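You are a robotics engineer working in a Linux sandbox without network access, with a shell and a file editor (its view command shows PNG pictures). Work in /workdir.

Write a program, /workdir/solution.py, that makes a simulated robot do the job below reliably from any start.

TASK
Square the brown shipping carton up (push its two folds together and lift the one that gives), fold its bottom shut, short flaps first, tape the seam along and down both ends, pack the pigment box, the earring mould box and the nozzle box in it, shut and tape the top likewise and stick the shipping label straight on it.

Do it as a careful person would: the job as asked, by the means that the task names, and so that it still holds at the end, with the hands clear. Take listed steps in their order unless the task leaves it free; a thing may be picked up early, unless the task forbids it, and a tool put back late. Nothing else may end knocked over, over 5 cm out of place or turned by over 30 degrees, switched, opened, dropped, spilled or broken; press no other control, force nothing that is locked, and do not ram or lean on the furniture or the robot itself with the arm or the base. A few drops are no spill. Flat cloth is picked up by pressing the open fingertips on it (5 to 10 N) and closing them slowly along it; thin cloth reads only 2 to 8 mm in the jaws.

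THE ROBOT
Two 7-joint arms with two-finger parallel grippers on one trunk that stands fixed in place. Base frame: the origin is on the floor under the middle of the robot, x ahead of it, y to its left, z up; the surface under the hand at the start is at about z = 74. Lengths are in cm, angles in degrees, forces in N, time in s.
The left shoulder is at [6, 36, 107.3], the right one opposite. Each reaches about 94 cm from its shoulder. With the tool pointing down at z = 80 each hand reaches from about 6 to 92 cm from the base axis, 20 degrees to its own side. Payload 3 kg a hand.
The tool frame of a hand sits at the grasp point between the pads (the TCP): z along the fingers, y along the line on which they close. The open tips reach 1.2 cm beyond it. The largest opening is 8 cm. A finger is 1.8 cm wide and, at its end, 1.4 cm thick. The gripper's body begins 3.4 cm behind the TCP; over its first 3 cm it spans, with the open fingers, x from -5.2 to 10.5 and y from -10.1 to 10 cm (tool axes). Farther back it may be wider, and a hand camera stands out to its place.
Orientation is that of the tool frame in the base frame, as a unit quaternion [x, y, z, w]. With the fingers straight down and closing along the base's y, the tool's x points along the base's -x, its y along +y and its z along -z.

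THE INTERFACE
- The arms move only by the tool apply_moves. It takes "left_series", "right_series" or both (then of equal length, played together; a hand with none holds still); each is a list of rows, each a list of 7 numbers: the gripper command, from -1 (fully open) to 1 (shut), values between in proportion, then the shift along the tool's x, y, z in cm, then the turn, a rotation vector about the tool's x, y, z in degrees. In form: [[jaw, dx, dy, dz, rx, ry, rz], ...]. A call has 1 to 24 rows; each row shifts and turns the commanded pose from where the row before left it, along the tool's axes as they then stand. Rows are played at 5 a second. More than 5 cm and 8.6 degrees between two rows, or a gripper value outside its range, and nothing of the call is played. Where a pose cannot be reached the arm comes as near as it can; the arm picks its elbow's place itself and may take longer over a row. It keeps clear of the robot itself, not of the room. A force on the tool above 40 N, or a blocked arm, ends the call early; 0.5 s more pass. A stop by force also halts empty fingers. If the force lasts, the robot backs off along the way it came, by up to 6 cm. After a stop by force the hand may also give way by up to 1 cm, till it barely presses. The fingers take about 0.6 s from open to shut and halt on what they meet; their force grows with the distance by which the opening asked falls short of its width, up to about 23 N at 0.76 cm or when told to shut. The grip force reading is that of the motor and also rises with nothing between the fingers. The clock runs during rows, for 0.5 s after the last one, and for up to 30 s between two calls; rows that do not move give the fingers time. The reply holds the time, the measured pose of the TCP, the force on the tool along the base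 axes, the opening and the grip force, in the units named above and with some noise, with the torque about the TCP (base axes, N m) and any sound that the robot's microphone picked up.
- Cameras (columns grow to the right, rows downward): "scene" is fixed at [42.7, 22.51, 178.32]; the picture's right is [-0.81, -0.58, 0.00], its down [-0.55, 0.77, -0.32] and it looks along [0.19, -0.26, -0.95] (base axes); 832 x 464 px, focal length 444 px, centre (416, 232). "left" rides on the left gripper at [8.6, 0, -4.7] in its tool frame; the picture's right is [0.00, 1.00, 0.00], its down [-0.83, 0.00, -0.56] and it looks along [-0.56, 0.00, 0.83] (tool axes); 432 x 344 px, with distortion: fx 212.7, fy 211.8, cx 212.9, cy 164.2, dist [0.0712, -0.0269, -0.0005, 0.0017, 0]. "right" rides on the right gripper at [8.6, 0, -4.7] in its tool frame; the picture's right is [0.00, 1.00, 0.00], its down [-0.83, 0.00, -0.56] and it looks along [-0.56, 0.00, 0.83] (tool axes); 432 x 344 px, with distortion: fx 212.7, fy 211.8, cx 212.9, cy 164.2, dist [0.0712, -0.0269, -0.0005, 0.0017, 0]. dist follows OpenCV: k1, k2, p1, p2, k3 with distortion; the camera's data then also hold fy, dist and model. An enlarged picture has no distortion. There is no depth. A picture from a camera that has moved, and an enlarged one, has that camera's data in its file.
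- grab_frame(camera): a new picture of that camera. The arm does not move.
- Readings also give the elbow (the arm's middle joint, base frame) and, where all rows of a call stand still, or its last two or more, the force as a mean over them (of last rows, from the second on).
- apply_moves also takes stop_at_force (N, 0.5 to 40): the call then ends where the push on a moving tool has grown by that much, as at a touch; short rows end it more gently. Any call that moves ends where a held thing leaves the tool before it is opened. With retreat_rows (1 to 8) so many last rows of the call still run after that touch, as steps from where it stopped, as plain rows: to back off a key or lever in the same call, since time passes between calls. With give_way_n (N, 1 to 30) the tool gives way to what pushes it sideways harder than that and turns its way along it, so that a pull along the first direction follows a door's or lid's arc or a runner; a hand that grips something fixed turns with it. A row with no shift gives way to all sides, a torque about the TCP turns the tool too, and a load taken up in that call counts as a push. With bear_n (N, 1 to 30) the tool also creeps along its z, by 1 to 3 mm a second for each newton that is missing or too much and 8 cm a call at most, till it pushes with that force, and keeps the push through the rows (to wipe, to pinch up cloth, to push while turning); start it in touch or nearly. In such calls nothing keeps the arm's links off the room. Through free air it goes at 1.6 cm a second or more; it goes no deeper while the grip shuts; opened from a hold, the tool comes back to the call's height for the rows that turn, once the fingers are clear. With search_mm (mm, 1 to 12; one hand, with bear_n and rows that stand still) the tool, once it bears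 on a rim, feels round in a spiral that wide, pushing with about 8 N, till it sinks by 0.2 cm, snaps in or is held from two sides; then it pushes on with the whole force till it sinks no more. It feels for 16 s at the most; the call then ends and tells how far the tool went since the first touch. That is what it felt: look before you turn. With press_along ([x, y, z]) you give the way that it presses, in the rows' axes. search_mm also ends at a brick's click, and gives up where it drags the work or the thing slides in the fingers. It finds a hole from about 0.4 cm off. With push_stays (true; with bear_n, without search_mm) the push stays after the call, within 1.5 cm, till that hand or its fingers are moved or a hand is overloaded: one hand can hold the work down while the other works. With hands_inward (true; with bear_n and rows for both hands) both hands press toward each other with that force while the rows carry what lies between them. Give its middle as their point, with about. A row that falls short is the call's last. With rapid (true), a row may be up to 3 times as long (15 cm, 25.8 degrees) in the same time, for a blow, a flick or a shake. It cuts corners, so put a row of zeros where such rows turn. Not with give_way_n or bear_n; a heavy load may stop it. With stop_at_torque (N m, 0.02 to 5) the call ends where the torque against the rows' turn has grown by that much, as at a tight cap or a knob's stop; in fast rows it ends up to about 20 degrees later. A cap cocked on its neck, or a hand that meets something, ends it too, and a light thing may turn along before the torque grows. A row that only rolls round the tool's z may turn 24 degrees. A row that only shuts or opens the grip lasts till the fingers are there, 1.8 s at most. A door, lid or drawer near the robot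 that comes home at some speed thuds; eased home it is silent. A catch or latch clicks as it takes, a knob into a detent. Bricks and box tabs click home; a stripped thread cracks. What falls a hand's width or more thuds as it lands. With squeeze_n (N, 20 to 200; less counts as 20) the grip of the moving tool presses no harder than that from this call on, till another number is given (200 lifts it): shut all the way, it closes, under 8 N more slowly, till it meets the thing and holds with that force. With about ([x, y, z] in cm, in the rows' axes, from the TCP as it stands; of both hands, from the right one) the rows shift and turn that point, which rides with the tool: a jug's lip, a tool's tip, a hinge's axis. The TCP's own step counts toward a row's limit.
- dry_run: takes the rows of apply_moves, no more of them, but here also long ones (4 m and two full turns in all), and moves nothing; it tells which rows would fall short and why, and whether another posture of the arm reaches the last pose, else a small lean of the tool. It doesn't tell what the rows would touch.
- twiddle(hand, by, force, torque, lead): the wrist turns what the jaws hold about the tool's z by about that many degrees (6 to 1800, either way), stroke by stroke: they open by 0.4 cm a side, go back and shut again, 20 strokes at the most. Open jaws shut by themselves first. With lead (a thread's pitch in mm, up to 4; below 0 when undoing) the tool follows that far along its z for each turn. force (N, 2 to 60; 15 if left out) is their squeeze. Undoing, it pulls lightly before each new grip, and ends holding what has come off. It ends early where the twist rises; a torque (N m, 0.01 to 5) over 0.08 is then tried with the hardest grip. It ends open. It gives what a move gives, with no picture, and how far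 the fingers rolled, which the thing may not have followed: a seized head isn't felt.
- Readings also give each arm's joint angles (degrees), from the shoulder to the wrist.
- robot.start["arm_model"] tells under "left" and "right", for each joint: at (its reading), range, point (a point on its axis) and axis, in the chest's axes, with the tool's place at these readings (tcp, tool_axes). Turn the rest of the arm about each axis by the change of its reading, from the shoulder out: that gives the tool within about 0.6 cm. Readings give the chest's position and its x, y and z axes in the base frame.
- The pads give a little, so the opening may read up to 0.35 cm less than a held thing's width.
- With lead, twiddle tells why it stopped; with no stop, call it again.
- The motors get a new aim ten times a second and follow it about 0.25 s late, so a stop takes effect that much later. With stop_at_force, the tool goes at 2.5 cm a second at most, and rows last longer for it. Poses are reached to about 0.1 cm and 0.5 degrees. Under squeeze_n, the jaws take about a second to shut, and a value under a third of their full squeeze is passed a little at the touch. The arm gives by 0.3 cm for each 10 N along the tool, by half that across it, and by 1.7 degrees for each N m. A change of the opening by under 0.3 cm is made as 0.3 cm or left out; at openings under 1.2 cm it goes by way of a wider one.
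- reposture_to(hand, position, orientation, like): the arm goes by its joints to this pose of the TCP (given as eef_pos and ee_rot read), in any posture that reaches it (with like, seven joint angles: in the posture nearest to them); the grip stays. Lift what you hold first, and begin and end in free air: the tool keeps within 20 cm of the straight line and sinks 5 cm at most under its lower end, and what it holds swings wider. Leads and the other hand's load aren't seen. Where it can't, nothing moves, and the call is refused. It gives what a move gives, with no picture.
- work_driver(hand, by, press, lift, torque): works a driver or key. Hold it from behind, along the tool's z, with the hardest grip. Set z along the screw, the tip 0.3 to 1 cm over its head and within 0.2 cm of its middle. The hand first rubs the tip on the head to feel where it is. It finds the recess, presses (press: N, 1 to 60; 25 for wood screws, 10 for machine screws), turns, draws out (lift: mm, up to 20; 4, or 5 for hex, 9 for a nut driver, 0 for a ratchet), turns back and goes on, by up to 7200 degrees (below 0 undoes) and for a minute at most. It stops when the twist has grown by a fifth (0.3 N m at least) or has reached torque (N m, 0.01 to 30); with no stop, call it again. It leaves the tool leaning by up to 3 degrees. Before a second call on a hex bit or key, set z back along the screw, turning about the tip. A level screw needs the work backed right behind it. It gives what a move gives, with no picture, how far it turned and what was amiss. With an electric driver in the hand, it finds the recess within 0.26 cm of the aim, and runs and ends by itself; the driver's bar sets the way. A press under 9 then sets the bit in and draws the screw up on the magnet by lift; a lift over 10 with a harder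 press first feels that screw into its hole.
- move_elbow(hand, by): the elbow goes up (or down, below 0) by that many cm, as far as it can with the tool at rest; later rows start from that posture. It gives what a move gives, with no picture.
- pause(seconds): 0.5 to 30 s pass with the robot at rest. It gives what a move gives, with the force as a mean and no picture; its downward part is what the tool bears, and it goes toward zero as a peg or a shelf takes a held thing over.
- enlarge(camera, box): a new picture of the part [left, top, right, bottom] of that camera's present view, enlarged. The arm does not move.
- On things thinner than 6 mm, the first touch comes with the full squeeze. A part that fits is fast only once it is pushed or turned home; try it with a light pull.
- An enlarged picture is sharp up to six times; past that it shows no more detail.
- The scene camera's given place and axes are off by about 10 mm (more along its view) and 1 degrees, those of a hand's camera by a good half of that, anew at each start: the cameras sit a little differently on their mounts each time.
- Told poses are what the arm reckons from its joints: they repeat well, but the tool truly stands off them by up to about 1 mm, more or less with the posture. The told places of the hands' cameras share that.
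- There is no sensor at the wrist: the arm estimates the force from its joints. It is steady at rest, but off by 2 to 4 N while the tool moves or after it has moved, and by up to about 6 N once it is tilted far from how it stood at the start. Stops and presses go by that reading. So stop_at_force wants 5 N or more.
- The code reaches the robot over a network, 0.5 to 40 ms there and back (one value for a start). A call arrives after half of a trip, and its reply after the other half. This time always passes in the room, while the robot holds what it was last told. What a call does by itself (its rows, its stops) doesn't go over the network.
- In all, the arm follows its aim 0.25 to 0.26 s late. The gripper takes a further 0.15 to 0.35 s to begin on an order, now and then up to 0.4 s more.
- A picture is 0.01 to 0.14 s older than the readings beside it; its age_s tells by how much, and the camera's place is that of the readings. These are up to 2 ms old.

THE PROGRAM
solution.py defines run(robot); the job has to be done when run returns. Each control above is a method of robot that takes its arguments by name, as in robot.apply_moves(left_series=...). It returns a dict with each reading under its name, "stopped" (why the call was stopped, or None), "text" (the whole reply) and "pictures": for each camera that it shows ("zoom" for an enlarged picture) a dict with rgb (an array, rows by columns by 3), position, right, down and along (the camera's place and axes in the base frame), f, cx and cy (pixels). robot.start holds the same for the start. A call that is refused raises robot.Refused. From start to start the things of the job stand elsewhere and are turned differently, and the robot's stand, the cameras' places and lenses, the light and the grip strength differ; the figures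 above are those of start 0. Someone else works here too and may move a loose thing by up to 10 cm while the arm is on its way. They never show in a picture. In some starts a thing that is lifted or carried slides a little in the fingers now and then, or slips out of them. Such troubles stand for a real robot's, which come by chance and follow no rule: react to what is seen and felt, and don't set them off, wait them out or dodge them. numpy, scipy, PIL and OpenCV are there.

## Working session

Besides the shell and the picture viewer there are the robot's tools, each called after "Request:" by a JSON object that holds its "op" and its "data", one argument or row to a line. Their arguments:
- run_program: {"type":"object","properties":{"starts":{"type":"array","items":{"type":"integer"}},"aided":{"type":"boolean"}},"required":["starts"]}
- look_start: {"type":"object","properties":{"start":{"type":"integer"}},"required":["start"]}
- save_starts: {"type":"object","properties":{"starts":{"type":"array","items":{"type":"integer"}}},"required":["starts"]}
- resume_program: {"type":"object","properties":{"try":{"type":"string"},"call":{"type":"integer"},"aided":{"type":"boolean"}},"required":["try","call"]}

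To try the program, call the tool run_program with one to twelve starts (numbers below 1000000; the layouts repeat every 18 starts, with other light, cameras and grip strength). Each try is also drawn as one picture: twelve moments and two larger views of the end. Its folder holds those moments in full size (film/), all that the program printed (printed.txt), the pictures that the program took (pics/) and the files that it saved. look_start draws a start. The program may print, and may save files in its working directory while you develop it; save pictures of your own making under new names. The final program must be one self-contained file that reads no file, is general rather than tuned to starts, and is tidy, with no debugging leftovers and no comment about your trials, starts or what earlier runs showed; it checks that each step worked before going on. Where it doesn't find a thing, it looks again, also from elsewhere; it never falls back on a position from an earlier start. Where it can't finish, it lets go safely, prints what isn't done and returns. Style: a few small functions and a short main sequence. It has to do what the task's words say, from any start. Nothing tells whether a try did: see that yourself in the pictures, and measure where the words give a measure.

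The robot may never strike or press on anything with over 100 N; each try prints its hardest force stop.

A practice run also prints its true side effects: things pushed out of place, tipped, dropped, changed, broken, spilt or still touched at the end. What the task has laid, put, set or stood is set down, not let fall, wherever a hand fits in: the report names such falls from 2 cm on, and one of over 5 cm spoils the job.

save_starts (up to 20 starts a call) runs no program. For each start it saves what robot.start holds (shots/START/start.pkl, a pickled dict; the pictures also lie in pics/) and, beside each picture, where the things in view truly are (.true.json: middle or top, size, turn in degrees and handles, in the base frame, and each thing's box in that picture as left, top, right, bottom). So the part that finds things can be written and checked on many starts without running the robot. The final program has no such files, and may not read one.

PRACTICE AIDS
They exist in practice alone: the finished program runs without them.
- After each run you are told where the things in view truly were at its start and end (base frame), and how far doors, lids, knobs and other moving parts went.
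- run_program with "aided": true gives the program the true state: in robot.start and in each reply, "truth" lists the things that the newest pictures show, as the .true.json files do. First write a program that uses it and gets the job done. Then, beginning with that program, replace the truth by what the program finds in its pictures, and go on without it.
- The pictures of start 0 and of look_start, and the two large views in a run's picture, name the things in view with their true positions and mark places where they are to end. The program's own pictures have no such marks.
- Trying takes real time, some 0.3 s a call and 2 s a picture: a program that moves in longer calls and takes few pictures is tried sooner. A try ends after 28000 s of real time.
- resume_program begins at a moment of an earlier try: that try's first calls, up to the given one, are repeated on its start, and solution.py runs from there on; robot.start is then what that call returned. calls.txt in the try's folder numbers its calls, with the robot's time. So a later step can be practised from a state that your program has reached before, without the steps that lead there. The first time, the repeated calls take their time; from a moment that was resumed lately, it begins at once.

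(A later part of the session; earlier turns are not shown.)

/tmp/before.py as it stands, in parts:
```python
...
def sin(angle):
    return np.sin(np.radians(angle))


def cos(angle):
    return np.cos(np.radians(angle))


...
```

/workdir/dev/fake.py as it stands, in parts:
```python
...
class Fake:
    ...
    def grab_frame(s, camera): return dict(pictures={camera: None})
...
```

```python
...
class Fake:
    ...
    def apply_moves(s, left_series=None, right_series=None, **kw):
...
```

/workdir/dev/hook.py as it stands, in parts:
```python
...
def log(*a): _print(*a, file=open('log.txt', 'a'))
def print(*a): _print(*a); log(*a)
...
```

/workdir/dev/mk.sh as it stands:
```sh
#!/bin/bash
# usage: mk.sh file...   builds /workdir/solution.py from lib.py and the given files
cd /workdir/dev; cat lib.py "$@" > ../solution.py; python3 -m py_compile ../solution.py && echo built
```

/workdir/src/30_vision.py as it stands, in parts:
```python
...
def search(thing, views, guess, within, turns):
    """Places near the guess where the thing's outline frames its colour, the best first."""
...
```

View /tmp/a.png

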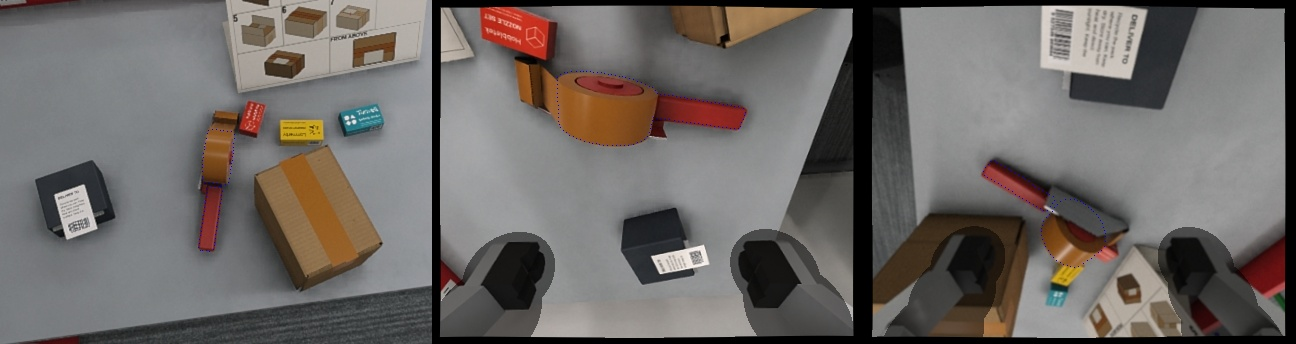

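View /tmp/b.png

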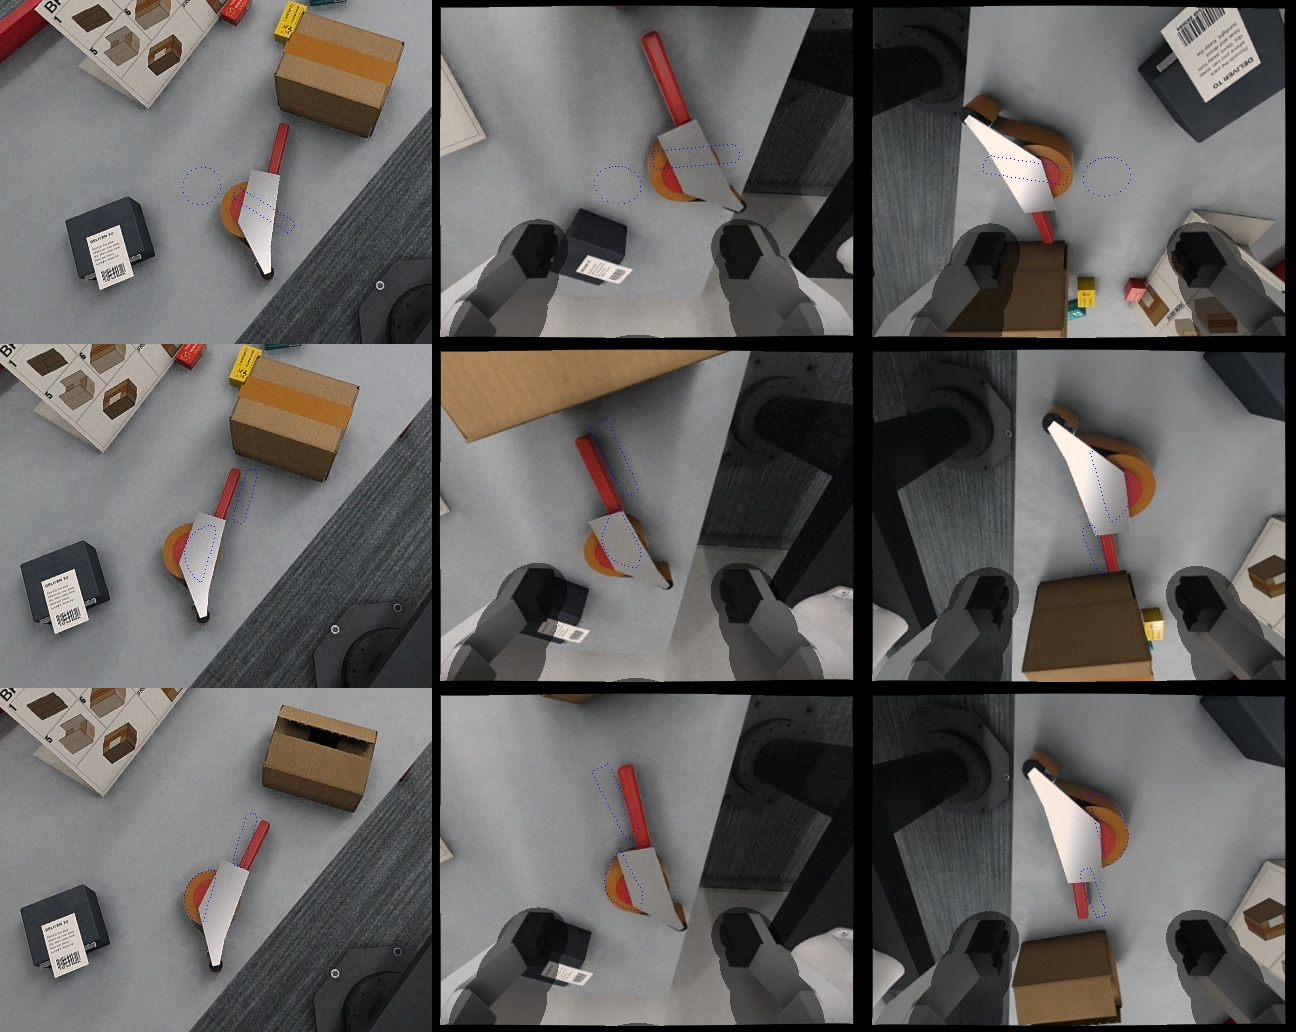

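```bash
cd /workdir && sed -n '/== 8/,/Trying to tape/p' runs/133_start407/log.txt | cut -c1-200; echo ......; sed -n '/L38 grip/,/lay_gun_down/p' runs/133_start407/log.txt | cut -c1-200 | head -24;  echo; sed -n '/== 21/,/== 22/p' runs/133_start410/log.txt | cut -c1-220
```

```text
== 8 tape the bottom call 166 t 265
  L22 carton q0.83 [ 59 -16  17  88  50  74  50  81] err [-0.29 -0.11 -0.95] BBF=51 FBF=50
   . 172 swivel:806 r[ 3 -3 -3]
  L23 carton q0.89 [ 59 -16  22  87  52  75  51  83] err [-0.21 -0.19 -0.73] BBF=50 FBF=50
  L24 tape gu q1.00 [62 16  8] err [0.07 0.02 0.28] 
  L25 tape gu q0.96 [61 16  8] err [-0.18 -0.01  0.33] 
   . 191 rise:281 r[ 0  0 -5]
   . 193 reposture:292 r[ 0  3 -5]
   . 194 reposture:292 r[ 1  4 -6]
   . 195 reposture:292 r[ 1  2 -8]
  L26 grip q0.75 roller [-17.63  -3.28   5.62] true [-17.6   -3.28   5.65]
     roller 200 [14.03  0.04  7.86] F [ 1.9  1.3 -4.2] T0.36 g2.21
  L27 carton q0.92 [ 59 -16  22  89  51  76  48  83] err [-0.08 -0.12 -0.71] BBF=50 FBF=50
     roller 203 [13.4   0.03 -3.74] F [ 1.4  1.5 -5.2] T0.46 g2.21
     roller 204 [13.4   0.11 -3.75] F [ 1.4  2.  -4.8] T0.46 g2.21
     roller 205 [13.4   0.11 -3.73] F [ 0.8  2.5 -4.6] T0.45 g2.21
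  L28 carton q0.92 [ 59 -16  22  89  89  90  87  90] err [-0.1  -0.11 -0.94] 
     roller 208 [11.23  0.11 -3.71] F [ 5.9  1.8 -4.4] T-0.39 g2.21
     roller 209 [11.18  0.06 -0.89] F [ 5.3  1.7 -8.4] T-0.20 g2.24
   . 211 rise:281 r[ 0  1 -7]
   . 212 travel:286 r[ 0  0 -7]
   . 213 reposture:292 r[ 0  1 -6]
Trying to tape the bottom: the tape did not take
......
  L38 grip q0.76 roller [-17.62  -3.28   5.63] true [-17.41  -3.33   6.15]
     roller 291 [13.98 -0.01  7.86] F [ 1.4  1.2 -4.8] T0.34 g2.21
  L39 carton q0.93 [ 59 -16  21  89  52  89  49  90] err [-0.14 -0.12 -0.51] BBF=51 FBF=51
     roller 294 [13.57  0.   -3.75] F [ 1.2  3.5 -3.5] T0.38 g2.21
     roller 295 [13.58 -0.09 -3.79] F [ 2.8  1.3 -5.2] T0.48 g2.21
     roller 296 [13.56  0.02 -3.77] F [ 2.7  1.3 -5.3] T0.40 g2.21
  L40 carton q0.89 [ 59 -16  21  89  88  90  87  90] err [-0.06 -0.1  -0.33] 
     roller 299 [11.17  0.06 -3.73] F [ 6.1  1.3 -5.9] T-0.27 g2.21
     roller 300 [11.12 -0.03 -0.94] F [ 6.6  1.7 -7.6] T-0.31 g2.24 rip
     roller 301 [6.33 0.13 1.26] F [4.1 0.7 5.7] T-0.09 g2.35 rip, rip
     roller 302 [6.31 0.21 1.27] F [3.5 1.7 5.7] T-0.12 g2.35
     roller 303 [6.03 0.15 1.21] F [1.9 1.7 4.2] T0.14 g2.21 rip
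     roller 304 [6.03 0.13 1.21] F [2. 1. 4.] T0.26 g2.21
   . 305 lay_tape:1203  heard: rip, rip, rip
     roller 305 [-9.65  0.07  1.22] F [2.3 2.5 3.9] T-0.06 g2.21 rip, rip, rip
     roller 306 [-9.71  0.15  1.19] F [3.4 0.2 3.3] T-0.03 g2.21
     roller 307 [-12.65   0.07  -1.42] F [ 0.4  2.1 -3.9] T0.60 g2.21
     roller 308 [-11.4    0.15  -1.54] F [-1.8  1.1 -4.8] T0.70 g2.21 rip
     roller 309 [-11.08   0.17  -1.51] F [-2.5  0.5 -3.9] T0.78 g2.24
     roller 310 [-10.82   0.16  -1.44] F [-3.1  1.9 -4.3] T0.78 g2.28 rip
     roller 311 [-10.7    0.16  -2.96] F [-1.7  2.1 -4.2] T0.80 g2.31
     roller 312 [-10.68   0.14  -4.43] F [-1.   1.9 -3.4] T0.74 g2.31
     roller 313 [-10.63   0.23  -4.46] F [-0.7  2.1 -8.1] T0.38 g2.31
     roller 314 [-10.58   0.09  -4.44] F [-0.   2.2 -7.5] T0.42 g2.31

== 21 take the label call 506 t 843
  L62 label q0.96 [71 24 23] err [0.04 0.14 0.43] 
  L63 label q1.00 [71 24 23] err [ 0.02  0.16 -0.06] 
   . 512 peel_label:1410 l[-5  1  2]
   . 513 grip:277  stopped in row 2 (left hand): the force on the tool passed its limit at 40 N (the readings are from after the stop); the commanded pose is now the measured one
Trying to take the label: a move was stopped: stopped in row 2 (left hand): the force on the tool passed its limit at 40 N (the readings are from after the stop); the commanded pose is now the measured one
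  L64 carton q0.96 [ 58 -20  17  91  80  83  81  89] err [0.14 0.04 0.16] 
  L65 label q0.08 [71 24 23] err [ 39.22 -19.54  22.94] 
  L66 label q0.10 [71 24 23] err [ 39.22 -19.54  22.94] 
== 22 stick the label on call 528 t 873
```

```bash
cd /workdir && cat src/70_pack.py
```

```text
# ---------------------------------------------------------------------- packing and labelling

def grasps(box):
    """Ways (hand, pose) to take the box by the top of its sides, clear of the table, the upright ones first."""
    _, width, height = np.ptp(box.parts()[0], axis=0)
    for lean, hand, side in itertools.product((0, 8, 14, 20, 30), HANDS[::-1], (box.axes[0], -box.axes[0])):
        axes = turned(lean * unit(np.cross(Z, SHOULDER[hand] - box.at))) @ leaning(side)
        tips = height - 0.65 - width / 2 * abs(axes[2, 1])
        if tips - (width / 2 + 2.4) * abs(axes[2, 1]) > 0.35:
            yield hand, touching(box.at + tips * Z, axes, width + 2)


def drags(box):
    """Ways (hand, pose) to put the fingertips on top of a box that is too far off to be gripped."""
    for hand in HANDS:
        axes = leaning(heading(bearing(box.at - SHOULDER[hand])), -35)
        yield hand, touching(box.at + (box.parts()[0][:, 2].max() - 0.3) * Z, axes, 1, TIP_EDGE)


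def plan_reach(bench, box, ways, spots=()):
    """Where the carton should stand (here or on one of the spots) for a hand to get at the box, and the best way."""
    carton, things, options = bench.carton, bench.obstacles(), []
    for spot in sorted([carton.at, *spots], key=lambda spot: np.linalg.norm(spot - carton.at)):
        place = np.r_[spot[:2], min(carton.place[2], bearing(spot - SHOULDER['right']) + 12), carton.place[3:]]
        cloud = bench.obstacles(*carton.solids(place), but=box)
        slide = np.linspace(carton.at, spot, 5)[1:] + 2 * Z
        free = things.query(slide)[0].min() - 12 if any(spot - carton.at) else np.inf
        for hand, pose in ways(box):
            reach = min(spare_reach(arm, Pose(spot + ahead * carton.axes[0] + 15 * Z, leaning(X), 4))
                        for arm, ahead in ((hand, 5), ('right', -11))) - 1
            options.append((min(free, reach, access(cloud, hand, pose)), place[:3], hand, pose))
    return choose(options, lambda option: option[0], 0.7)[1:]


def reach_for(bench, box, ways):
    """Move the carton aside if need be and bring a hand to the box in one of these ways; gives the way taken."""
    arms = bench.arms
    spots = [bench.first_middle + [dx, dy, 0] for dx in (-3, 1) for dy in range(-20, 21, 5)]
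    bring(bench, plan_reach(bench, box, ways, spots)[0])
    hand, planned = plan_reach(bench, box, ways)[1:]
    bench.park(*set(HANDS) - {hand})
    arms.travel(**{hand: above(hand, planned, 11)})
    bench.confirm(box, hand)
    pose = min((pose for _, pose in ways(box)), key=lambda pose: np.linalg.norm(pose.axes - planned.axes))
    arms.move(**{hand: [above(hand, pose, 8), shifted(pose, 2 * Z)]})
    arms.move(0.7, 1, **{hand: pose})
    return hand, pose


def take_box(bench, box):
    """Grip the box; gives the hand, and how far the box hangs below its TCP."""
    bench.look(box, 'scene')
    if max(itertools.starmap(spare_reach, grasps(box))) < 0.3:
        hand, pose = reach_for(bench, box, drags)
        pull = 5.5 * heading(bearing(SHOULDER[hand] - box.at))
        bench.arms.move(0.7, **{hand: [shifted(pose, pull), shifted(pose, pull + 2 * Z)]})
        box.place[:2] += pull[:2]
        bench.find(box)
    hand, grasp = reach_for(bench, box, grasps)
    require(bench.arms.grip(hand, 0, squeeze_n=20) > 2, f'the {box.name} is not in the fingers')
    return hand, np.max((box.solids()[0] - grasp.at) @ grasp.axes[:, 2])


def lower_into(bench, hand, end, hang):
    """Carry the held box just over the flaps and set it down at one end of the carton, or as low as the hand gets."""
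    arms, carton = bench.arms, bench.carton
    start = carton.axes @ (arms.aim[hand].at - carton.at)
    high, low = 18.7 + hang, max(DEEPEST, bench.filled[end] + hang)

    def at(ahead, aside, up, gap=0):
        return Pose(carton.at + np.array([ahead, aside, up]) @ carton.axes, leaning(-end * carton.axes[0]), gap)
    beside = at(*(16 * start[:2] / abs(start[:2]).max()), high)
    arms.move(3, 1, **{hand: [above(hand, arms.aim[hand], high - start[2]), drawn_in(hand, beside)]})
    arms.settle(hand)
    bench.look(carton, *CAMERAS)
    width = arms.pose(hand).gap
    require(width > 2, 'the box has slipped out')
    over = at(*np.clip(start[:2], -3.5, 3.5), high)
    arms.move(3, **{hand: [over, at(2.5 * end, 0, 14), at(3.5 * end, 0, low + 1.3)]})
    arms.move(0.6, 2, **{hand: at(4.7 * end, 0, low)})
    arms.grip(hand, width + 1.2)
    arms.move(2, 1, **{hand: [at(2.5 * end, 0, up, width + 1.2) for up in (10, 24)]})


def seen_inside(bench, box, camera):
    floor = bench.carton.at + np.mgrid[-9:10, -6:7, 4:5].T @ bench.carton.axes
    return np.nansum(bench.view(camera, box).shows(box.colour, floor)) > 8


def pack(bench, name, end):
    """Put the box at the near (-1) or far (1) end of the carton."""
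    box = next(box for box in bench.boxes if box.name == name)
    bench.park(*HANDS)
    if seen_inside(bench, box, 'scene'):
        print(f'The {name} lies in the carton, but may have fallen there.')
    else:
        hand, hang = take_box(bench, box)
        lower_into(bench, hand, end, hang)
        require(seen_inside(bench, box, hand), f'the {name} is not seen in the carton')
    bench.watch(far=0, near=0)
    bench.filled[end] += box.parts()[0][:, 2].max()
    bench.boxes.remove(box)


def label_hand(tip, toward, pitch, gap, swing, roll=0):
    """The jaws on both faces of a label that points that way and down, with the wrist swung aside."""
    axes = frame(cos(pitch) * toward - sin(pitch) * Z, np.cross(Z, toward))
    return touching(tip - 0.6 * abs(sin(swing)) * axes[:, 2], axes @ turned(swing * Y) @ turned(roll * Z), gap)


def bend_left_wrist(arms, poses):
    """Go to one of these poses in free air with the wrist bent sideways, so that the tool can lie flat."""
    for pose in poses:
        with contextlib.suppress(arms.robot.Refused):
            return arms.reposture('left', pose, [15, 10, 15, 120, -65 * np.sign(left_bend(pose)), 50, -20])
    raise Trouble('the left wrist does not get into place')


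def label_spot(carton, way, ahead, up):
    """A point over the left flap, from the middle of the label, which is laid away from the robot (1) or toward it."""
    return rim(carton) + np.array([way * (ahead - 2.5), 3.5, CARD / 2 + up]) @ carton.axes


def push_out(bench):
    """Push the shut carton away from the robot if the arms would be cramped in labelling it."""
    arms, carton = bench.arms, bench.carton
    by = 54 - np.linalg.norm((carton.at - SHOULDER['right'])[:2])

    def behind(ahead, up):
        point = rim(carton) + (ahead - LONG / 2 - CARD) * carton.axes[0] + up * Z
        return touching(point, leaning(carton.axes[0]), 8, TIP + 0.9 * X)
    if by > 5:
        arms.travel(left=behind(-2, 10))
        bench.confirm(carton, *CAMERAS)
        arms.move(1.5, left=[behind(-2, -2.5), behind(by, -2.5), behind(by - 2, 3)])
        carton.place[:2] += by * carton.axes[0, :2]
        bench.watch()


def peel_label(bench):
    """Pinch the end that overhangs the feeder and peel the label off, in a grip in which it can be laid, too."""
    arms, carton, label, cloud = bench.arms, bench.carton, bench.label, bench.obstacles(but=bench.label)
    push_out(bench)
    bench.find(label, 15)

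    def at(ahead, up, gap, *grip):
        return label_hand(label.at + (ahead - 3.4) * label.axes[0] + (7.5 + up) * Z, label.axes[0], 50, gap, *grip)

    def room(option):
        way, swing = option
        taking = at(0, 0, 3, swing)
        laying = label_hand(label_spot(carton, way, -3, 2), way * carton.axes[0], 50, 0, swing)
        distance = np.linalg.norm(wrist_of(taking) - SHOULDER['left'])
        return min(distance - 32, (abs(left_bend(taking)) - 35) / 5, margin(cloud, left=[taking, laying]) - 1)
    way, swing = choose([(1, 0), (1, -15), (1, 15), (1, -30), (1, 30), (-1, 55)], room)
    grip = swing, 0 if left_bend(at(0, 0, 3, swing)) > 0 else 180
    turn_to(bench, min(carton.place[2], 18, 25 - way * swing))
    bench.park(*HANDS)
    bend_left_wrist(arms, [at(ahead, up, 3.2, *grip) for ahead in (10, 15, 5) for up in (25, 20)])
    arms.move(hold=1, left=at(1, 12, 3.2, *grip))
    require(bench.look(label, 'left', within=3), 'the label is not seen on the feeder')
    arms.move(2, left=[at(-2, 4, 3.2, *grip), at(-2, 0.4, 3.2, *grip)])
    arms.move(0.6, 2, left=[at(0.3, 0.2, 3.2, *grip), at(0.6, 1.2, 2, *grip)])
    bench.label_grip, bench.waiting_gap['left'] = (way, grip), 0
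    arms.grip('left', 0, squeeze_n=200)
    arms.move(0.5, left=[at(0.3, 3, 0, *grip), at(1, 6, 0, *grip), at(3, 14, 0, *grip)])
    arms.move(left=at(4, 18, 0, *grip))
    arms.reposture('left', bench.parked('left'), UPRIGHT)


def take_label(bench):
    bench.park(*HANDS)
    if bench.label_grip is None or bench.look(bench.label, 'scene', within=1):
        peel_label(bench)
    require(not bench.look(bench.label, 'scene', within=1), 'the label stayed on the feeder')


def presser(carton, way, ahead, up, back=0):
    """A fingertip of the right hand over the label."""
    axes = leaning(heading(carton.place[2] - 90 + 55 * way), 28)
    return touching(label_spot(carton, way, ahead, up), axes, 8, TIP + [0.9, 4.7 * way, back])


def lay_label(bench):
    """Lay the label along the left flap; the right hand holds it down while the left lets go."""
    arms, carton, (way, grip) = bench.arms, bench.carton, bench.label_grip

    def giver(ahead, up, pitch, gap=0):
        return label_hand(label_spot(carton, way, ahead, up), way * carton.axes[0], pitch, gap, *grip)
    bench.watch()
    arms.move(right=viewpoint(rim(carton), -carton.axes[1], 45, 40))
    bend_left_wrist(arms, [giver(-1.6, 22, pitch) for pitch in (35, 50, 42, 58)])
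    arms.move(hold=1, left=giver(-1.6, 8, 35))
    bench.confirm(carton, 'right', 'scene')
    arms.move(0.6, 2, left=[giver(-1.6, 5.7, 35), giver(-2.4, 4.2, 40), giver(-2.9, 2.7, 45), giver(-3.2, 1.7, 50)])
    arms.move(right=[shifted(presser(carton, way, 4, 0, back), -aside * carton.axes[1])
                     for back, aside in ((12, 10), (6, 0), (2, 0))])
    arms.move(0.5, 2, right=presser(carton, way, 4, -0.6))
    arms.grip('left', 1.3)
    bench.waiting_gap['left'] = 8
    arms.move(0.5, left=[giver(-5, 2.1, 50, 1.3), giver(-8, 4.2, 50, 1.3)])
    arms.move(left=[shifted(giver(-8, up, 50, 1.3), aside * carton.axes[1]) for aside, up in ((14, 7), (20, 16))])


def stick_label(bench):
    """Lay the label, unless it lies already, and dab it down from end to end."""
    arms, carton, (way, _) = bench.arms, bench.carton, bench.label_grip
    if bench.waiting_gap['left']:
        arms.travel(right=presser(carton, way, 4, 5))
    else:
        lay_label(bench)
    arms.move(0.6, right=[presser(carton, way, ahead, up)
                          for ahead in np.linspace(4, -4, 7) for up in (0.8, -0.5, -0.5, 0.8)])


def check_label(bench):
    carton, (way, _) = bench.carton, bench.label_grip
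    bench.watch()
    place = [*label_spot(carton, way, 0, 0)[:2], carton.place[2]]
    label = Thing('label', 'white', cuboid(*LABEL, 10.55, 10.45), place)
    require(bench.look(label, *CAMERAS, within=4), 'the label is not seen on the carton')
    require(abs(label.place[2] - carton.place[2]) < 6, 'the label is not straight')
```

```bash
cd /workdir && cat > dev/took.py <<'E'
import glob,re,numpy as np
rows=[]
for f in sorted(glob.glob('runs/1[0-3]*/log.txt')):
    L=[l for l in open(f) if re.match(r'     roller \d',l)]
    P=[([float(x) for x in re.findall(r'\[(.*?)\]',l)[0].split()],[float(x) for x in re.findall(r'\[(.*?)\]',l)[1].split()],float(re.search(r' T(\S+)',l)[1]),'rip' in l) for l in L]
    for i in range(2,len(P)):
        a,b,c=P[i-2:i+1]
        if a[0][0]>12.8 and a[0][2]<-3 and b[0][0]<12.4 and b[0][2]<-3 and -1.5<c[0][2]<-.5:
            rows.append((round(a[2]-c[2],2), f.split('/')[1], b[0][0], c[0][0], round(c[0][2]-b[0][2],2), round(c[1][0]-a[1][0],1), round(a[2]-b[2],2), b[3], c[3]))
rows.sort()
print(len(rows))
for r in rows[:25]: print(r)
print('fails'); 
for r in rows:
    if not (r[-1] or r[-2]): print(r)
print(np.percentile([r[0] for r in rows],[0,10,50,90,100]))
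E
python3 dev/took.py
```

```text
106
(0.36, '106_start14', 11.19, 11.1, 2.83, 3.8, 0.88, True, True)
(0.5, '117_start254', 11.39, 11.29, 2.83, 3.0, 0.62, False, False)
(0.54, '112_start112', 11.17, 11.24, 2.83, 3.3, 0.63, True, False)
(0.56, '101_start1', 11.27, 11.14, 2.79, 4.6, 0.75, True, True)
(0.58, '120_start121', 11.36, 11.22, 2.8, 3.1, 0.69, True, True)
(0.59, '117_start118', 11.3, 11.19, 2.74, 3.8, 0.58, True, True)
(0.6, '101_start3', 11.33, 11.26, 2.87, 3.2, 0.83, True, True)
(0.6, '106_start15', 11.23, 11.21, 2.78, 4.5, 0.64, True, True)
(0.6, '117_start230', 11.34, 11.24, 2.82, 3.5, 0.75, True, True)
(0.61, '117_start118', 11.36, 11.25, 2.81, 3.4, 0.79, True, False)
(0.61, '124_start316', 11.37, 11.33, 2.83, 4.5, 0.76, True, True)
(0.62, '101_start3', 11.27, 11.22, 2.8, 4.2, 0.69, True, True)
(0.62, '124_start315', 11.45, 11.33, 2.72, 4.7, 0.73, True, True)
(0.64, '106_start14', 11.17, 11.11, 2.75, 3.9, 0.87, True, True)
(0.64, '106_start9', 11.33, 11.34, 2.77, 4.9, 0.73, True, True)
(0.65, '117_start254', 11.16, 11.08, 2.8, 4.3, 0.69, True, True)
(0.65, '133_start407', 11.2, 11.19, 2.82, 4.7, 0.72, True, False)
(0.65, '133_start407', 11.23, 11.18, 2.82, 4.5, 0.84, False, False)
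(0.66, '124_start323', 11.46, 11.38, 2.77, 4.1, 0.75, True, True)
(0.67, '112_start111', 11.34, 11.36, 2.82, 6.2, 0.66, True, True)
(0.67, '112_start112', 11.09, 11.06, 2.81, 1.2, 0.71, True, True)
(0.68, '101_start1', 11.16, 11.08, 2.82, 2.9, 0.82, True, True)
(0.68, '120_start125', 11.3, 11.28, 2.76, 3.4, 0.7, True, True)
(0.7, '112_start110', 11.43, 11.32, 2.75, 4.4, 0.77, True, True)
(0.71, '117_start230', 11.26, 11.2, 2.77, -1.4, 0.83, True, True)
fails
(0.5, '117_start254', 11.39, 11.29, 2.83, 3.0, 0.62, False, False)
(0.65, '133_start407', 11.23, 11.18, 2.82, 4.5, 0.84, False, False)
[0.36  0.615 0.83  1.035 1.17 ]
```

```bash
cd /workdir && cat > solution.py <<'E'
import numpy as np, cv2, re
from scipy.spatial.transform import Rotation
def run(robot):
    r = robot.start; ims = []
    def shot():
        ims.append(np.hstack([robot.grab_frame(camera=c)['pictures'][c]['rgb'][:344, :, ::-1] for c in ('left', 'scene')]))
    def go(d, n):
        R = Rotation.from_quat(r['right_ee_rot']).as_matrix()
        q = robot.apply_moves(right_series=[[1, *(R.T @ np.array(d) / n), 0, 0, 0]] * n + [[1, 0, 0, 0, 0, 0, 0]] * 2)
        print(d, q['right_ft_force'], re.findall('heard: (.*)', q['text']))
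    shot()
    a = np.array([np.cos(.384), np.sin(.384), 0])
    for i in range(3): go(a * 1.5, 3)
    shot()
    go([0, 0, 4.], 8); shot()
    cv2.imwrite('seq.jpg', np.vstack(ims))
E
```

```text
(no output)
```

Request:
{"op": "resume_program", "data": {
  "try": "133_start407",
  "call": 209
}}

```text
start 407: the program ran to its end; ended at 334 s after 10 calls; force stops 0; side effects: po carton back bottom is still touched; po carton front bottom is still touched; po gun is still touched; picture: runs/134_start407/film.png
truly, at the start (base frame, cm): brown shipping carton middle [57.2, -11.0, 74.2], turned -97.0 degrees; pigment box middle [76.7, -22.2, 75.7], turned -69.0 degrees; brown shipping carton inside top [52.7, -10.5, 81.3], turned -97.0 degrees; earring mould box middle [76.1, -34.2, 75.5], turned -130.0 degrees; nozzle box middle [79.0, -3.1, 75.4], turned -31.0 degrees; shipping label middle [67.0, 37.0, 81.5], turned -117.0 degrees; brown shipping carton back bottom flap middle [46.8, -23.8, 75.1], turned to 0.0 degrees (shut 90.0, open 0.0); brown shipping carton back wall middle [55.4, -24.9, 75.1], turned to 178.0 degrees (shut 90.0, open 0.0); red tape gun middle [61.5, 15.8, 76.9], turned 8.0 degrees; brown shipping carton back top flap middle [63.9, -26.0, 75.1], turned to 0.0 degrees (shut 90.0, open 0.0); brown shipping carton front bottom flap middle [48.6, -9.9, 74.2], turned to 0.0 degrees (shut 90.0, open 0.0); brown shipping carton left bottom flap middle [49.4, -7.0, 74.8], turned to 0.0 degrees (shut 90.0, open 0.0); brown shipping carton left wall middle [57.5, -8.1, 74.8], turned to 2.0 degrees (shut 90.0, open 0.0); brown shipping carton front top flap middle [65.7, -12.1, 74.2], turned to 0.0 degrees (shut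 90.0, open 0.0); label feeder middle [70.2, 35.4, 77.7], turned -117.0 degrees; brown shipping carton left top flap middle [65.7, -9.1, 74.8], turned to 0.0 degrees (shut 90.0, open 0.0)
truly, at the end (base frame, cm): brown shipping carton middle [56.0, -9.4, 86.1], turned -157.0 degrees; pigment box middle [76.7, -22.2, 75.7], turned -69.0 degrees; brown shipping carton inside top [58.8, -16.0, 90.6], turned -157.0 degrees; earring mould box middle [76.1, -34.2, 75.5], turned -130.0 degrees; nozzle box middle [79.0, -3.1, 75.4], turned -31.0 degrees; shipping label middle [67.0, 37.0, 81.5], turned -117.0 degrees; brown shipping carton right bottom flap middle [52.6, -18.8, 90.8], turned to 90.0 degrees (shut 90.0, open 0.0); brown shipping carton back bottom flap middle [59.8, -19.5, 91.2], turned to 90.3 degrees (shut 90.0, open 0.0); brown shipping carton front bottom flap middle [57.4, -12.7, 91.2], turned to 90.3 degrees (shut 90.0, open 0.0); red tape gun middle [75.0, -9.4, 109.0], turned 24.0 degrees; brown shipping carton right wall middle [49.2, -20.1, 86.1], turned to 88.1 degrees (shut 90.0, open 0.0); brown shipping carton back wall middle [61.2, -22.8, 86.1], turned to 91.9 degrees (shut 90.0, open 0.0); brown shipping carton left bottom flap middle [64.7, -13.5, 90.8], turned to 90.0 degrees (shut 90.0, open 0.0); brown shipping carton right top flap middle [49.2, -20.0, 77.9], turned to 0.0 degrees (shut 90.0, open 0.0); brown shipping carton left wall middle [68.0, -12.2, 86.1], turned to 88.1 degrees (shut 90.0, open 0.0); brown shipping carton front top flap middle [56.0, -9.4, 77.5], turned to 0.3 degrees (shut 90.0, open 0.0)
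truly, parts that move: brown shipping carton back bottom flap turns from 90 (shut) to 0 (open) degrees: 0 at the start, -95 to 90.7 on the way, 90.3 at the end; brown shipping carton back wall turns from 90 (shut) to 0 (open) degrees: 178 at the start, 45 to 178 on the way, 91.9 at the end; brown shipping carton back top flap turns from 90 (shut) to 0 (open) degrees: 0 at the start, 0 to 3 on the way, 2.1 at the end; brown shipping carton front bottom flap turns from 90 (shut) to 0 (open) degrees: 0 at the start, -94.7 to 90.3 on the way, 90.3 at the end; brown shipping carton left bottom flap turns from 90 (shut) to 0 (open) degrees: 0 at the start, 0 to 110.1 on the way, 90 at the end; brown shipping carton left wall turns from 90 (shut) to 0 (open) degrees: 2 at the start, 2 to 135 on the way, 88.1 at the end; brown shipping carton front top flap turns from 90 (shut) to 0 (open) degrees: 0 at the start, -0.1 to 2.5 on the way, 0.3 at the end; brown shipping carton left top flap turns from 90 (shut) to 0 (open) degrees: 0 at the start, 0 to 0 on the way, -0 at the end
[1.39076029 0.56194823 0.        ] [0.8, 2.6, -5.4] []
[1.39076029 0.56194823 0.        ] [0.9, 1.0, -6.1] []
[1.39076029 0.56194823 0.        ] [0.2, 2.2, -3.4] []
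[0, 0, 4.0] [-0.3, 2.4, -8.0] []
```

View /workdir/runs/134_start407/seq.jpg

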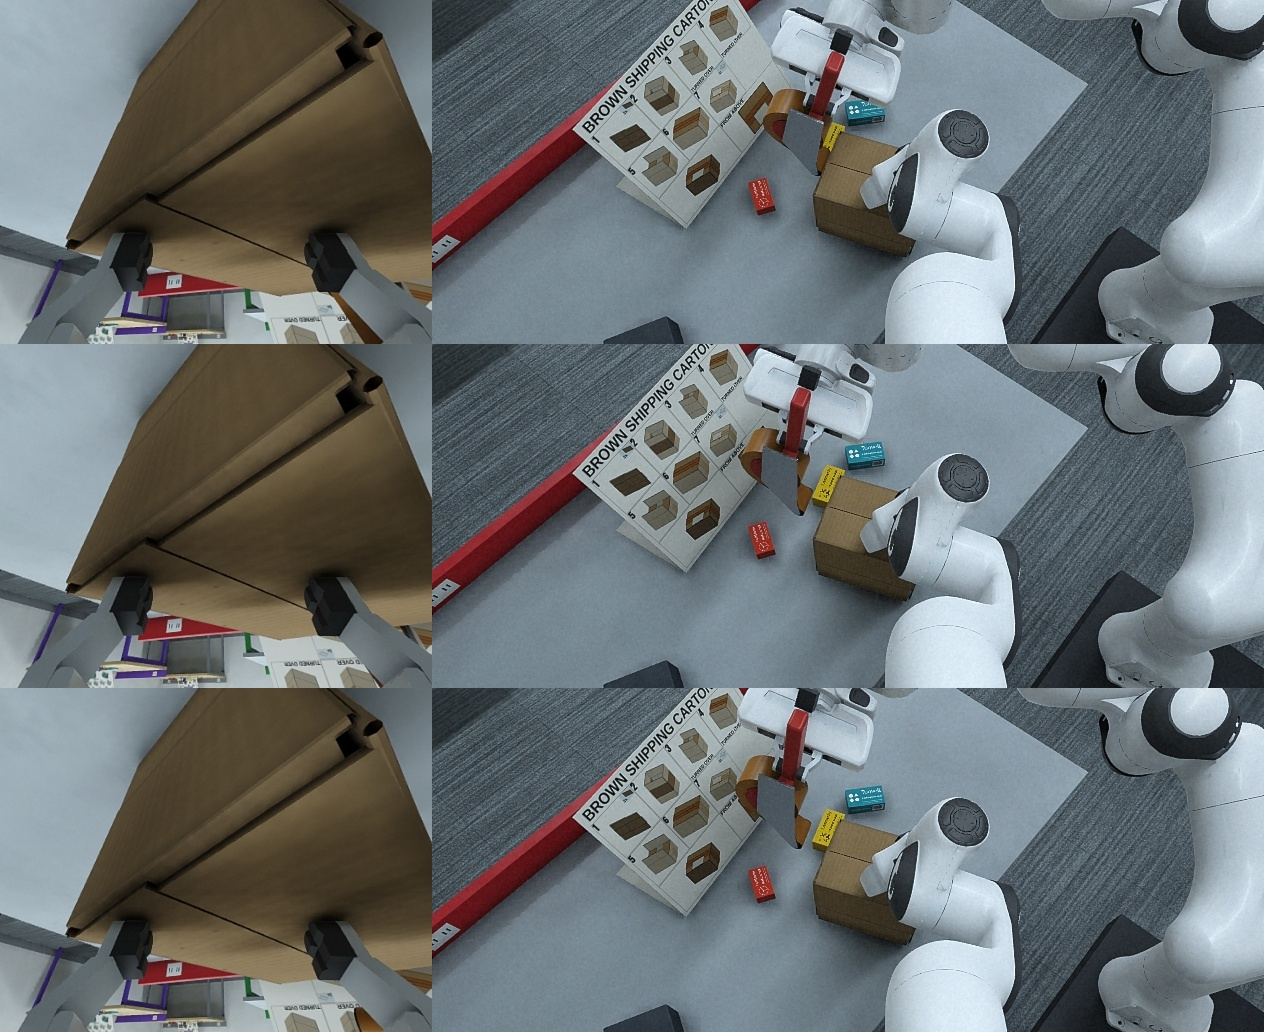

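```bash
cd /workdir && cat > dev/take_exp.py <<'E'
import numpy as np, cv2, re
from scipy.spatial.transform import Rotation
def run(robot):
    S = dict(R=Rotation.from_quat(robot.start['right_ee_rot']).as_matrix())
    tip = np.array([-17.63, -3.28, 5.62])
    a = np.array([np.cos(.384), np.sin(.384), 0]); Z = np.array([0, 0, 1.]); l = np.cross(Z, a)
    def go(d, n, twist=0, say=''):
        rows = []
        for i in range(n):
            R = S['R']; Q = Rotation.from_rotvec(twist / n * Z, degrees=True).as_matrix() @ R
            rows.append([1, *(R.T @ (np.array(d) / n + R @ tip - Q @ tip)), *(R.T @ Z * twist / n)]); S['R'] = Q
        q = robot.apply_moves(right_series=rows + [[1, 0, 0, 0, 0, 0, 0]] * 2)
        h = re.findall('heard: (.*)', q['text'])
        if say or h: print(say, 'T%.2f' % (l @ q['right_wrist_torque']), 'Tz%.2f' % q['right_wrist_torque'][2], h)
        return h
    go(a * 2.8, 4); go(-2.8 * Z, 3, say='free')
    for twist, deeper in TRIALS:
        go(0 * a, 1, twist)
        if go(-a * (2.8 + deeper), 6, say=f'twist {twist} deeper {deeper}'): break
        go(a * (2.8 + deeper), 3); go(0 * a, 1, -twist)
E
(cat dev/take_exp.py; echo "TRIALS=[(0,0),(0,0),(0,.3),(0,.6),(2,0),(-2,0)]") > solution.py
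```

```text
(no output)
```

Request:
{"op": "resume_program", "data": {
  "try": "133_start407",
  "call": 209
}}

```text
start 407: the program ran to its end; ended at 339 s after 8 calls; force stops 0; side effects: po carton back bottom is still touched; po carton front bottom is still touched; po gun is still touched; picture: runs/135_start407/film.png
truly, at the start (base frame, cm): brown shipping carton middle [57.2, -11.0, 74.2], turned -97.0 degrees; pigment box middle [76.7, -22.2, 75.7], turned -69.0 degrees; brown shipping carton inside top [52.7, -10.5, 81.3], turned -97.0 degrees; earring mould box middle [76.1, -34.2, 75.5], turned -130.0 degrees; nozzle box middle [79.0, -3.1, 75.4], turned -31.0 degrees; shipping label middle [67.0, 37.0, 81.5], turned -117.0 degrees; brown shipping carton back bottom flap middle [46.8, -23.8, 75.1], turned to 0.0 degrees (shut 90.0, open 0.0); brown shipping carton back wall middle [55.4, -24.9, 75.1], turned to 178.0 degrees (shut 90.0, open 0.0); red tape gun middle [61.5, 15.8, 76.9], turned 8.0 degrees; brown shipping carton back top flap middle [63.9, -26.0, 75.1], turned to 0.0 degrees (shut 90.0, open 0.0); brown shipping carton front bottom flap middle [48.6, -9.9, 74.2], turned to 0.0 degrees (shut 90.0, open 0.0); brown shipping carton left bottom flap middle [49.4, -7.0, 74.8], turned to 0.0 degrees (shut 90.0, open 0.0); brown shipping carton left wall middle [57.5, -8.1, 74.8], turned to 2.0 degrees (shut 90.0, open 0.0); brown shipping carton front top flap middle [65.7, -12.1, 74.2], turned to 0.0 degrees (shut 90.0, open 0.0); label feeder middle [70.2, 35.4, 77.7], turned -117.0 degrees; brown shipping carton left top flap middle [65.7, -9.1, 74.8], turned to 0.0 degrees (shut 90.0, open 0.0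)
truly, at the end (base frame, cm): brown shipping carton middle [56.0, -9.4, 86.1], turned -157.0 degrees; pigment box middle [76.7, -22.2, 75.7], turned -69.0 degrees; brown shipping carton inside top [58.8, -16.0, 90.6], turned -157.0 degrees; earring mould box middle [76.1, -34.2, 75.5], turned -130.0 degrees; nozzle box middle [79.0, -3.1, 75.4], turned -31.0 degrees; shipping label middle [67.0, 37.0, 81.5], turned -117.0 degrees; brown shipping carton right bottom flap middle [52.6, -18.8, 90.8], turned to 90.0 degrees (shut 90.0, open 0.0); brown shipping carton back bottom flap middle [59.8, -19.5, 91.2], turned to 90.3 degrees (shut 90.0, open 0.0); brown shipping carton front bottom flap middle [57.4, -12.7, 91.2], turned to 90.3 degrees (shut 90.0, open 0.0); red tape gun middle [71.0, -11.1, 102.4], turned 22.0 degrees; brown shipping carton right wall middle [49.2, -20.1, 86.1], turned to 88.1 degrees (shut 90.0, open 0.0); brown shipping carton back wall middle [61.2, -22.8, 86.1], turned to 91.9 degrees (shut 90.0, open 0.0); brown shipping carton left bottom flap middle [64.7, -13.5, 90.8], turned to 90.0 degrees (shut 90.0, open 0.0); brown shipping carton right top flap middle [49.2, -20.0, 77.9], turned to 0.0 degrees (shut 90.0, open 0.0); brown shipping carton front top flap middle [56.0, -9.4, 77.5], turned to 0.4 degrees (shut 90.0, open 0.0); leaflet middle [99.1, -6.5, 87.3], turned -80.0 degrees
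truly, parts that move: brown shipping carton back bottom flap turns from 90 (shut) to 0 (open) degrees: 0 at the start, 0 to 90.3 on the way, 90.3 at the end; brown shipping carton back wall turns from 90 (shut) to 0 (open) degrees: 178 at the start, 91.9 to 178 on the way, 91.9 at the end; brown shipping carton back top flap turns from 90 (shut) to 0 (open) degrees: 0 at the start, 0 to 0 on the way, 0 at the end; brown shipping carton front bottom flap turns from 90 (shut) to 0 (open) degrees: 0 at the start, 0 to 90.3 on the way, 90.3 at the end; brown shipping carton left bottom flap turns from 90 (shut) to 0 (open) degrees: 0 at the start, 0 to 90 on the way, 90 at the end; brown shipping carton left wall turns from 90 (shut) to 0 (open) degrees: 2 at the start, 2 to 2 on the way, 2 at the end; brown shipping carton front top flap turns from 90 (shut) to 0 (open) degrees: 0 at the start, 0 to 0.4 on the way, 0.4 at the end; brown shipping carton left top flap turns from 90 (shut) to 0 (open) degrees: 0 at the start, 0 to 0 on the way, 0 at the end
free T0.28 Tz0.28 []
twist 0 deeper 0 T-0.25 Tz0.28 []
twist 0 deeper 0 T-0.25 Tz0.46 ['rip']
```

```bash
cd /workdir && cat >> dev/took.py <<'E'
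print('late', [(r[1], r[2], r[6]) for r in rows if not r[-2] and r[-1]])
E
python3 dev/took.py | tail -1
python3 - <<'E'
s=open('/workdir/dev/take_exp.py').read()
s=s[:s.index('    for twist, deeper')]+'''
    if go(-a * 2.8, 6, say='press'): return
    for d, t in TRIALS:
        if go(-a * d, 3, t, say=f'{d} {t}'): return
'''
open('/workdir/dev/take_exp2.py','w').write(s)
E
(cat dev/take_exp2.py; echo "TRIALS=[(0,0),(0,0),(.3,0),(.3,0),(-.6,0),(0,3),(0,-6),(0,3)]") > solution.py
```

```text
late [('133_start407', 11.17, 0.67)]
```

Request:
{"op": "resume_program", "data": {
  "try": "133_start407",
  "call": 209
}}

```text
start 407: the program ran to its end; ended at 336 s after 6 calls; force stops 0; side effects: po carton back bottom is still touched; po carton front bottom is still touched; po gun is still touched; picture: runs/136_start407/film.png
truly, at the start (base frame, cm): brown shipping carton middle [57.2, -11.0, 74.2], turned -97.0 degrees; pigment box middle [76.7, -22.2, 75.7], turned -69.0 degrees; brown shipping carton inside top [52.7, -10.5, 81.3], turned -97.0 degrees; earring mould box middle [76.1, -34.2, 75.5], turned -130.0 degrees; nozzle box middle [79.0, -3.1, 75.4], turned -31.0 degrees; shipping label middle [67.0, 37.0, 81.5], turned -117.0 degrees; brown shipping carton back bottom flap middle [46.8, -23.8, 75.1], turned to 0.0 degrees (shut 90.0, open 0.0); brown shipping carton back wall middle [55.4, -24.9, 75.1], turned to 178.0 degrees (shut 90.0, open 0.0); red tape gun middle [61.5, 15.8, 76.9], turned 8.0 degrees; brown shipping carton back top flap middle [63.9, -26.0, 75.1], turned to 0.0 degrees (shut 90.0, open 0.0); brown shipping carton front bottom flap middle [48.6, -9.9, 74.2], turned to 0.0 degrees (shut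 90.0, open 0.0); brown shipping carton left bottom flap middle [49.4, -7.0, 74.8], turned to 0.0 degrees (shut 90.0, open 0.0); brown shipping carton left wall middle [57.5, -8.1, 74.8], turned to 2.0 degrees (shut 90.0, open 0.0); brown shipping carton front top flap middle [65.7, -12.1, 74.2], turned to 0.0 degrees (shut 90.0, open 0.0); label feeder middle [70.2, 35.4, 77.7], turned -117.0 degrees; brown shipping carton left top flap middle [65.7, -9.1, 74.8], turned to 0.0 degrees (shut 90.0, open 0.0)
truly, at the end (base frame, cm): brown shipping carton middle [56.0, -9.4, 86.1], turned -157.0 degrees; pigment box middle [76.7, -22.2, 75.7], turned -69.0 degrees; brown shipping carton inside top [58.8, -16.0, 90.6], turned -157.0 degrees; earring mould box middle [76.1, -34.2, 75.5], turned -130.0 degrees; nozzle box middle [79.0, -3.1, 75.4], turned -31.0 degrees; shipping label middle [67.0, 37.0, 81.5], turned -117.0 degrees; brown shipping carton right bottom flap middle [52.6, -18.8, 90.8], turned to 90.0 degrees (shut 90.0, open 0.0); brown shipping carton back bottom flap middle [59.8, -19.5, 91.2], turned to 90.3 degrees (shut 90.0, open 0.0); brown shipping carton front bottom flap middle [57.4, -12.7, 91.2], turned to 90.3 degrees (shut 90.0, open 0.0); red tape gun middle [70.8, -11.2, 102.6], turned 22.0 degrees; brown shipping carton right wall middle [49.2, -20.1, 86.1], turned to 88.1 degrees (shut 90.0, open 0.0); brown shipping carton back wall middle [61.2, -22.8, 86.1], turned to 91.9 degrees (shut 90.0, open 0.0); brown shipping carton left bottom flap middle [64.7, -13.5, 90.8], turned to 90.0 degrees (shut 90.0, open 0.0); brown shipping carton right top flap middle [49.2, -20.0, 77.9], turned to 0.0 degrees (shut 90.0, open 0.0); brown shipping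 carton front top flap middle [56.0, -9.4, 77.5], turned to 0.4 degrees (shut 90.0, open 0.0); leaflet middle [99.1, -6.5, 87.3], turned -80.0 degrees
truly, parts that move: brown shipping carton back bottom flap turns from 90 (shut) to 0 (open) degrees: 0 at the start, 0 to 90.3 on the way, 90.3 at the end; brown shipping carton back wall turns from 90 (shut) to 0 (open) degrees: 178 at the start, 91.9 to 178 on the way, 91.9 at the end; brown shipping carton back top flap turns from 90 (shut) to 0 (open) degrees: 0 at the start, 0 to 0 on the way, 0 at the end; brown shipping carton front bottom flap turns from 90 (shut) to 0 (open) degrees: 0 at the start, 0 to 90.3 on the way, 90.3 at the end; brown shipping carton left bottom flap turns from 90 (shut) to 0 (open) degrees: 0 at the start, 0 to 90 on the way, 90 at the end; brown shipping carton left wall turns from 90 (shut) to 0 (open) degrees: 2 at the start, 2 to 2 on the way, 2 at the end; brown shipping carton front top flap turns from 90 (shut) to 0 (open) degrees: 0 at the start, 0 to 0.4 on the way, 0.4 at the end; brown shipping carton left top flap turns from 90 (shut) to 0 (open) degrees: 0 at the start, 0 to 0 on the way, 0 at the end
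free T0.28 Tz0.28 []
press T-0.28 Tz0.60 []
0 0 T-0.27 Tz0.60 []
0 0 T-0.28 Tz0.60 []
0.3 0 T-0.31 Tz0.55 ['rip']
```

```bash
cd /workdir && python3 - <<'E'
s=open('/workdir/dev/take_exp.py').read()
s=s[:s.index('    for twist, deeper')].replace("'Tz%.2f' % q['right_wrist_torque'][2]", "q['right_finger_gap'], q['left_ft_force'], 'at %.2f' % (a @ (q['right_eef_pos'] + Rotation.from_quat(q['right_ee_rot']).as_matrix() @ tip))")+'''
    for deeper in (.4, .8, 1.2, 1.6):
        go(-a * (2.8 + deeper), int(np.ceil((2.8 + deeper) / (.5 + deeper))), say=f'press {deeper}')
        go(a * deeper, 1, say='  ease'); go(a * 1.2, 2, say='  off'); go(a * 1.6, 2)
'''
open('/workdir/solution.py','w').write(s)
E
```

```text
(no output)
```

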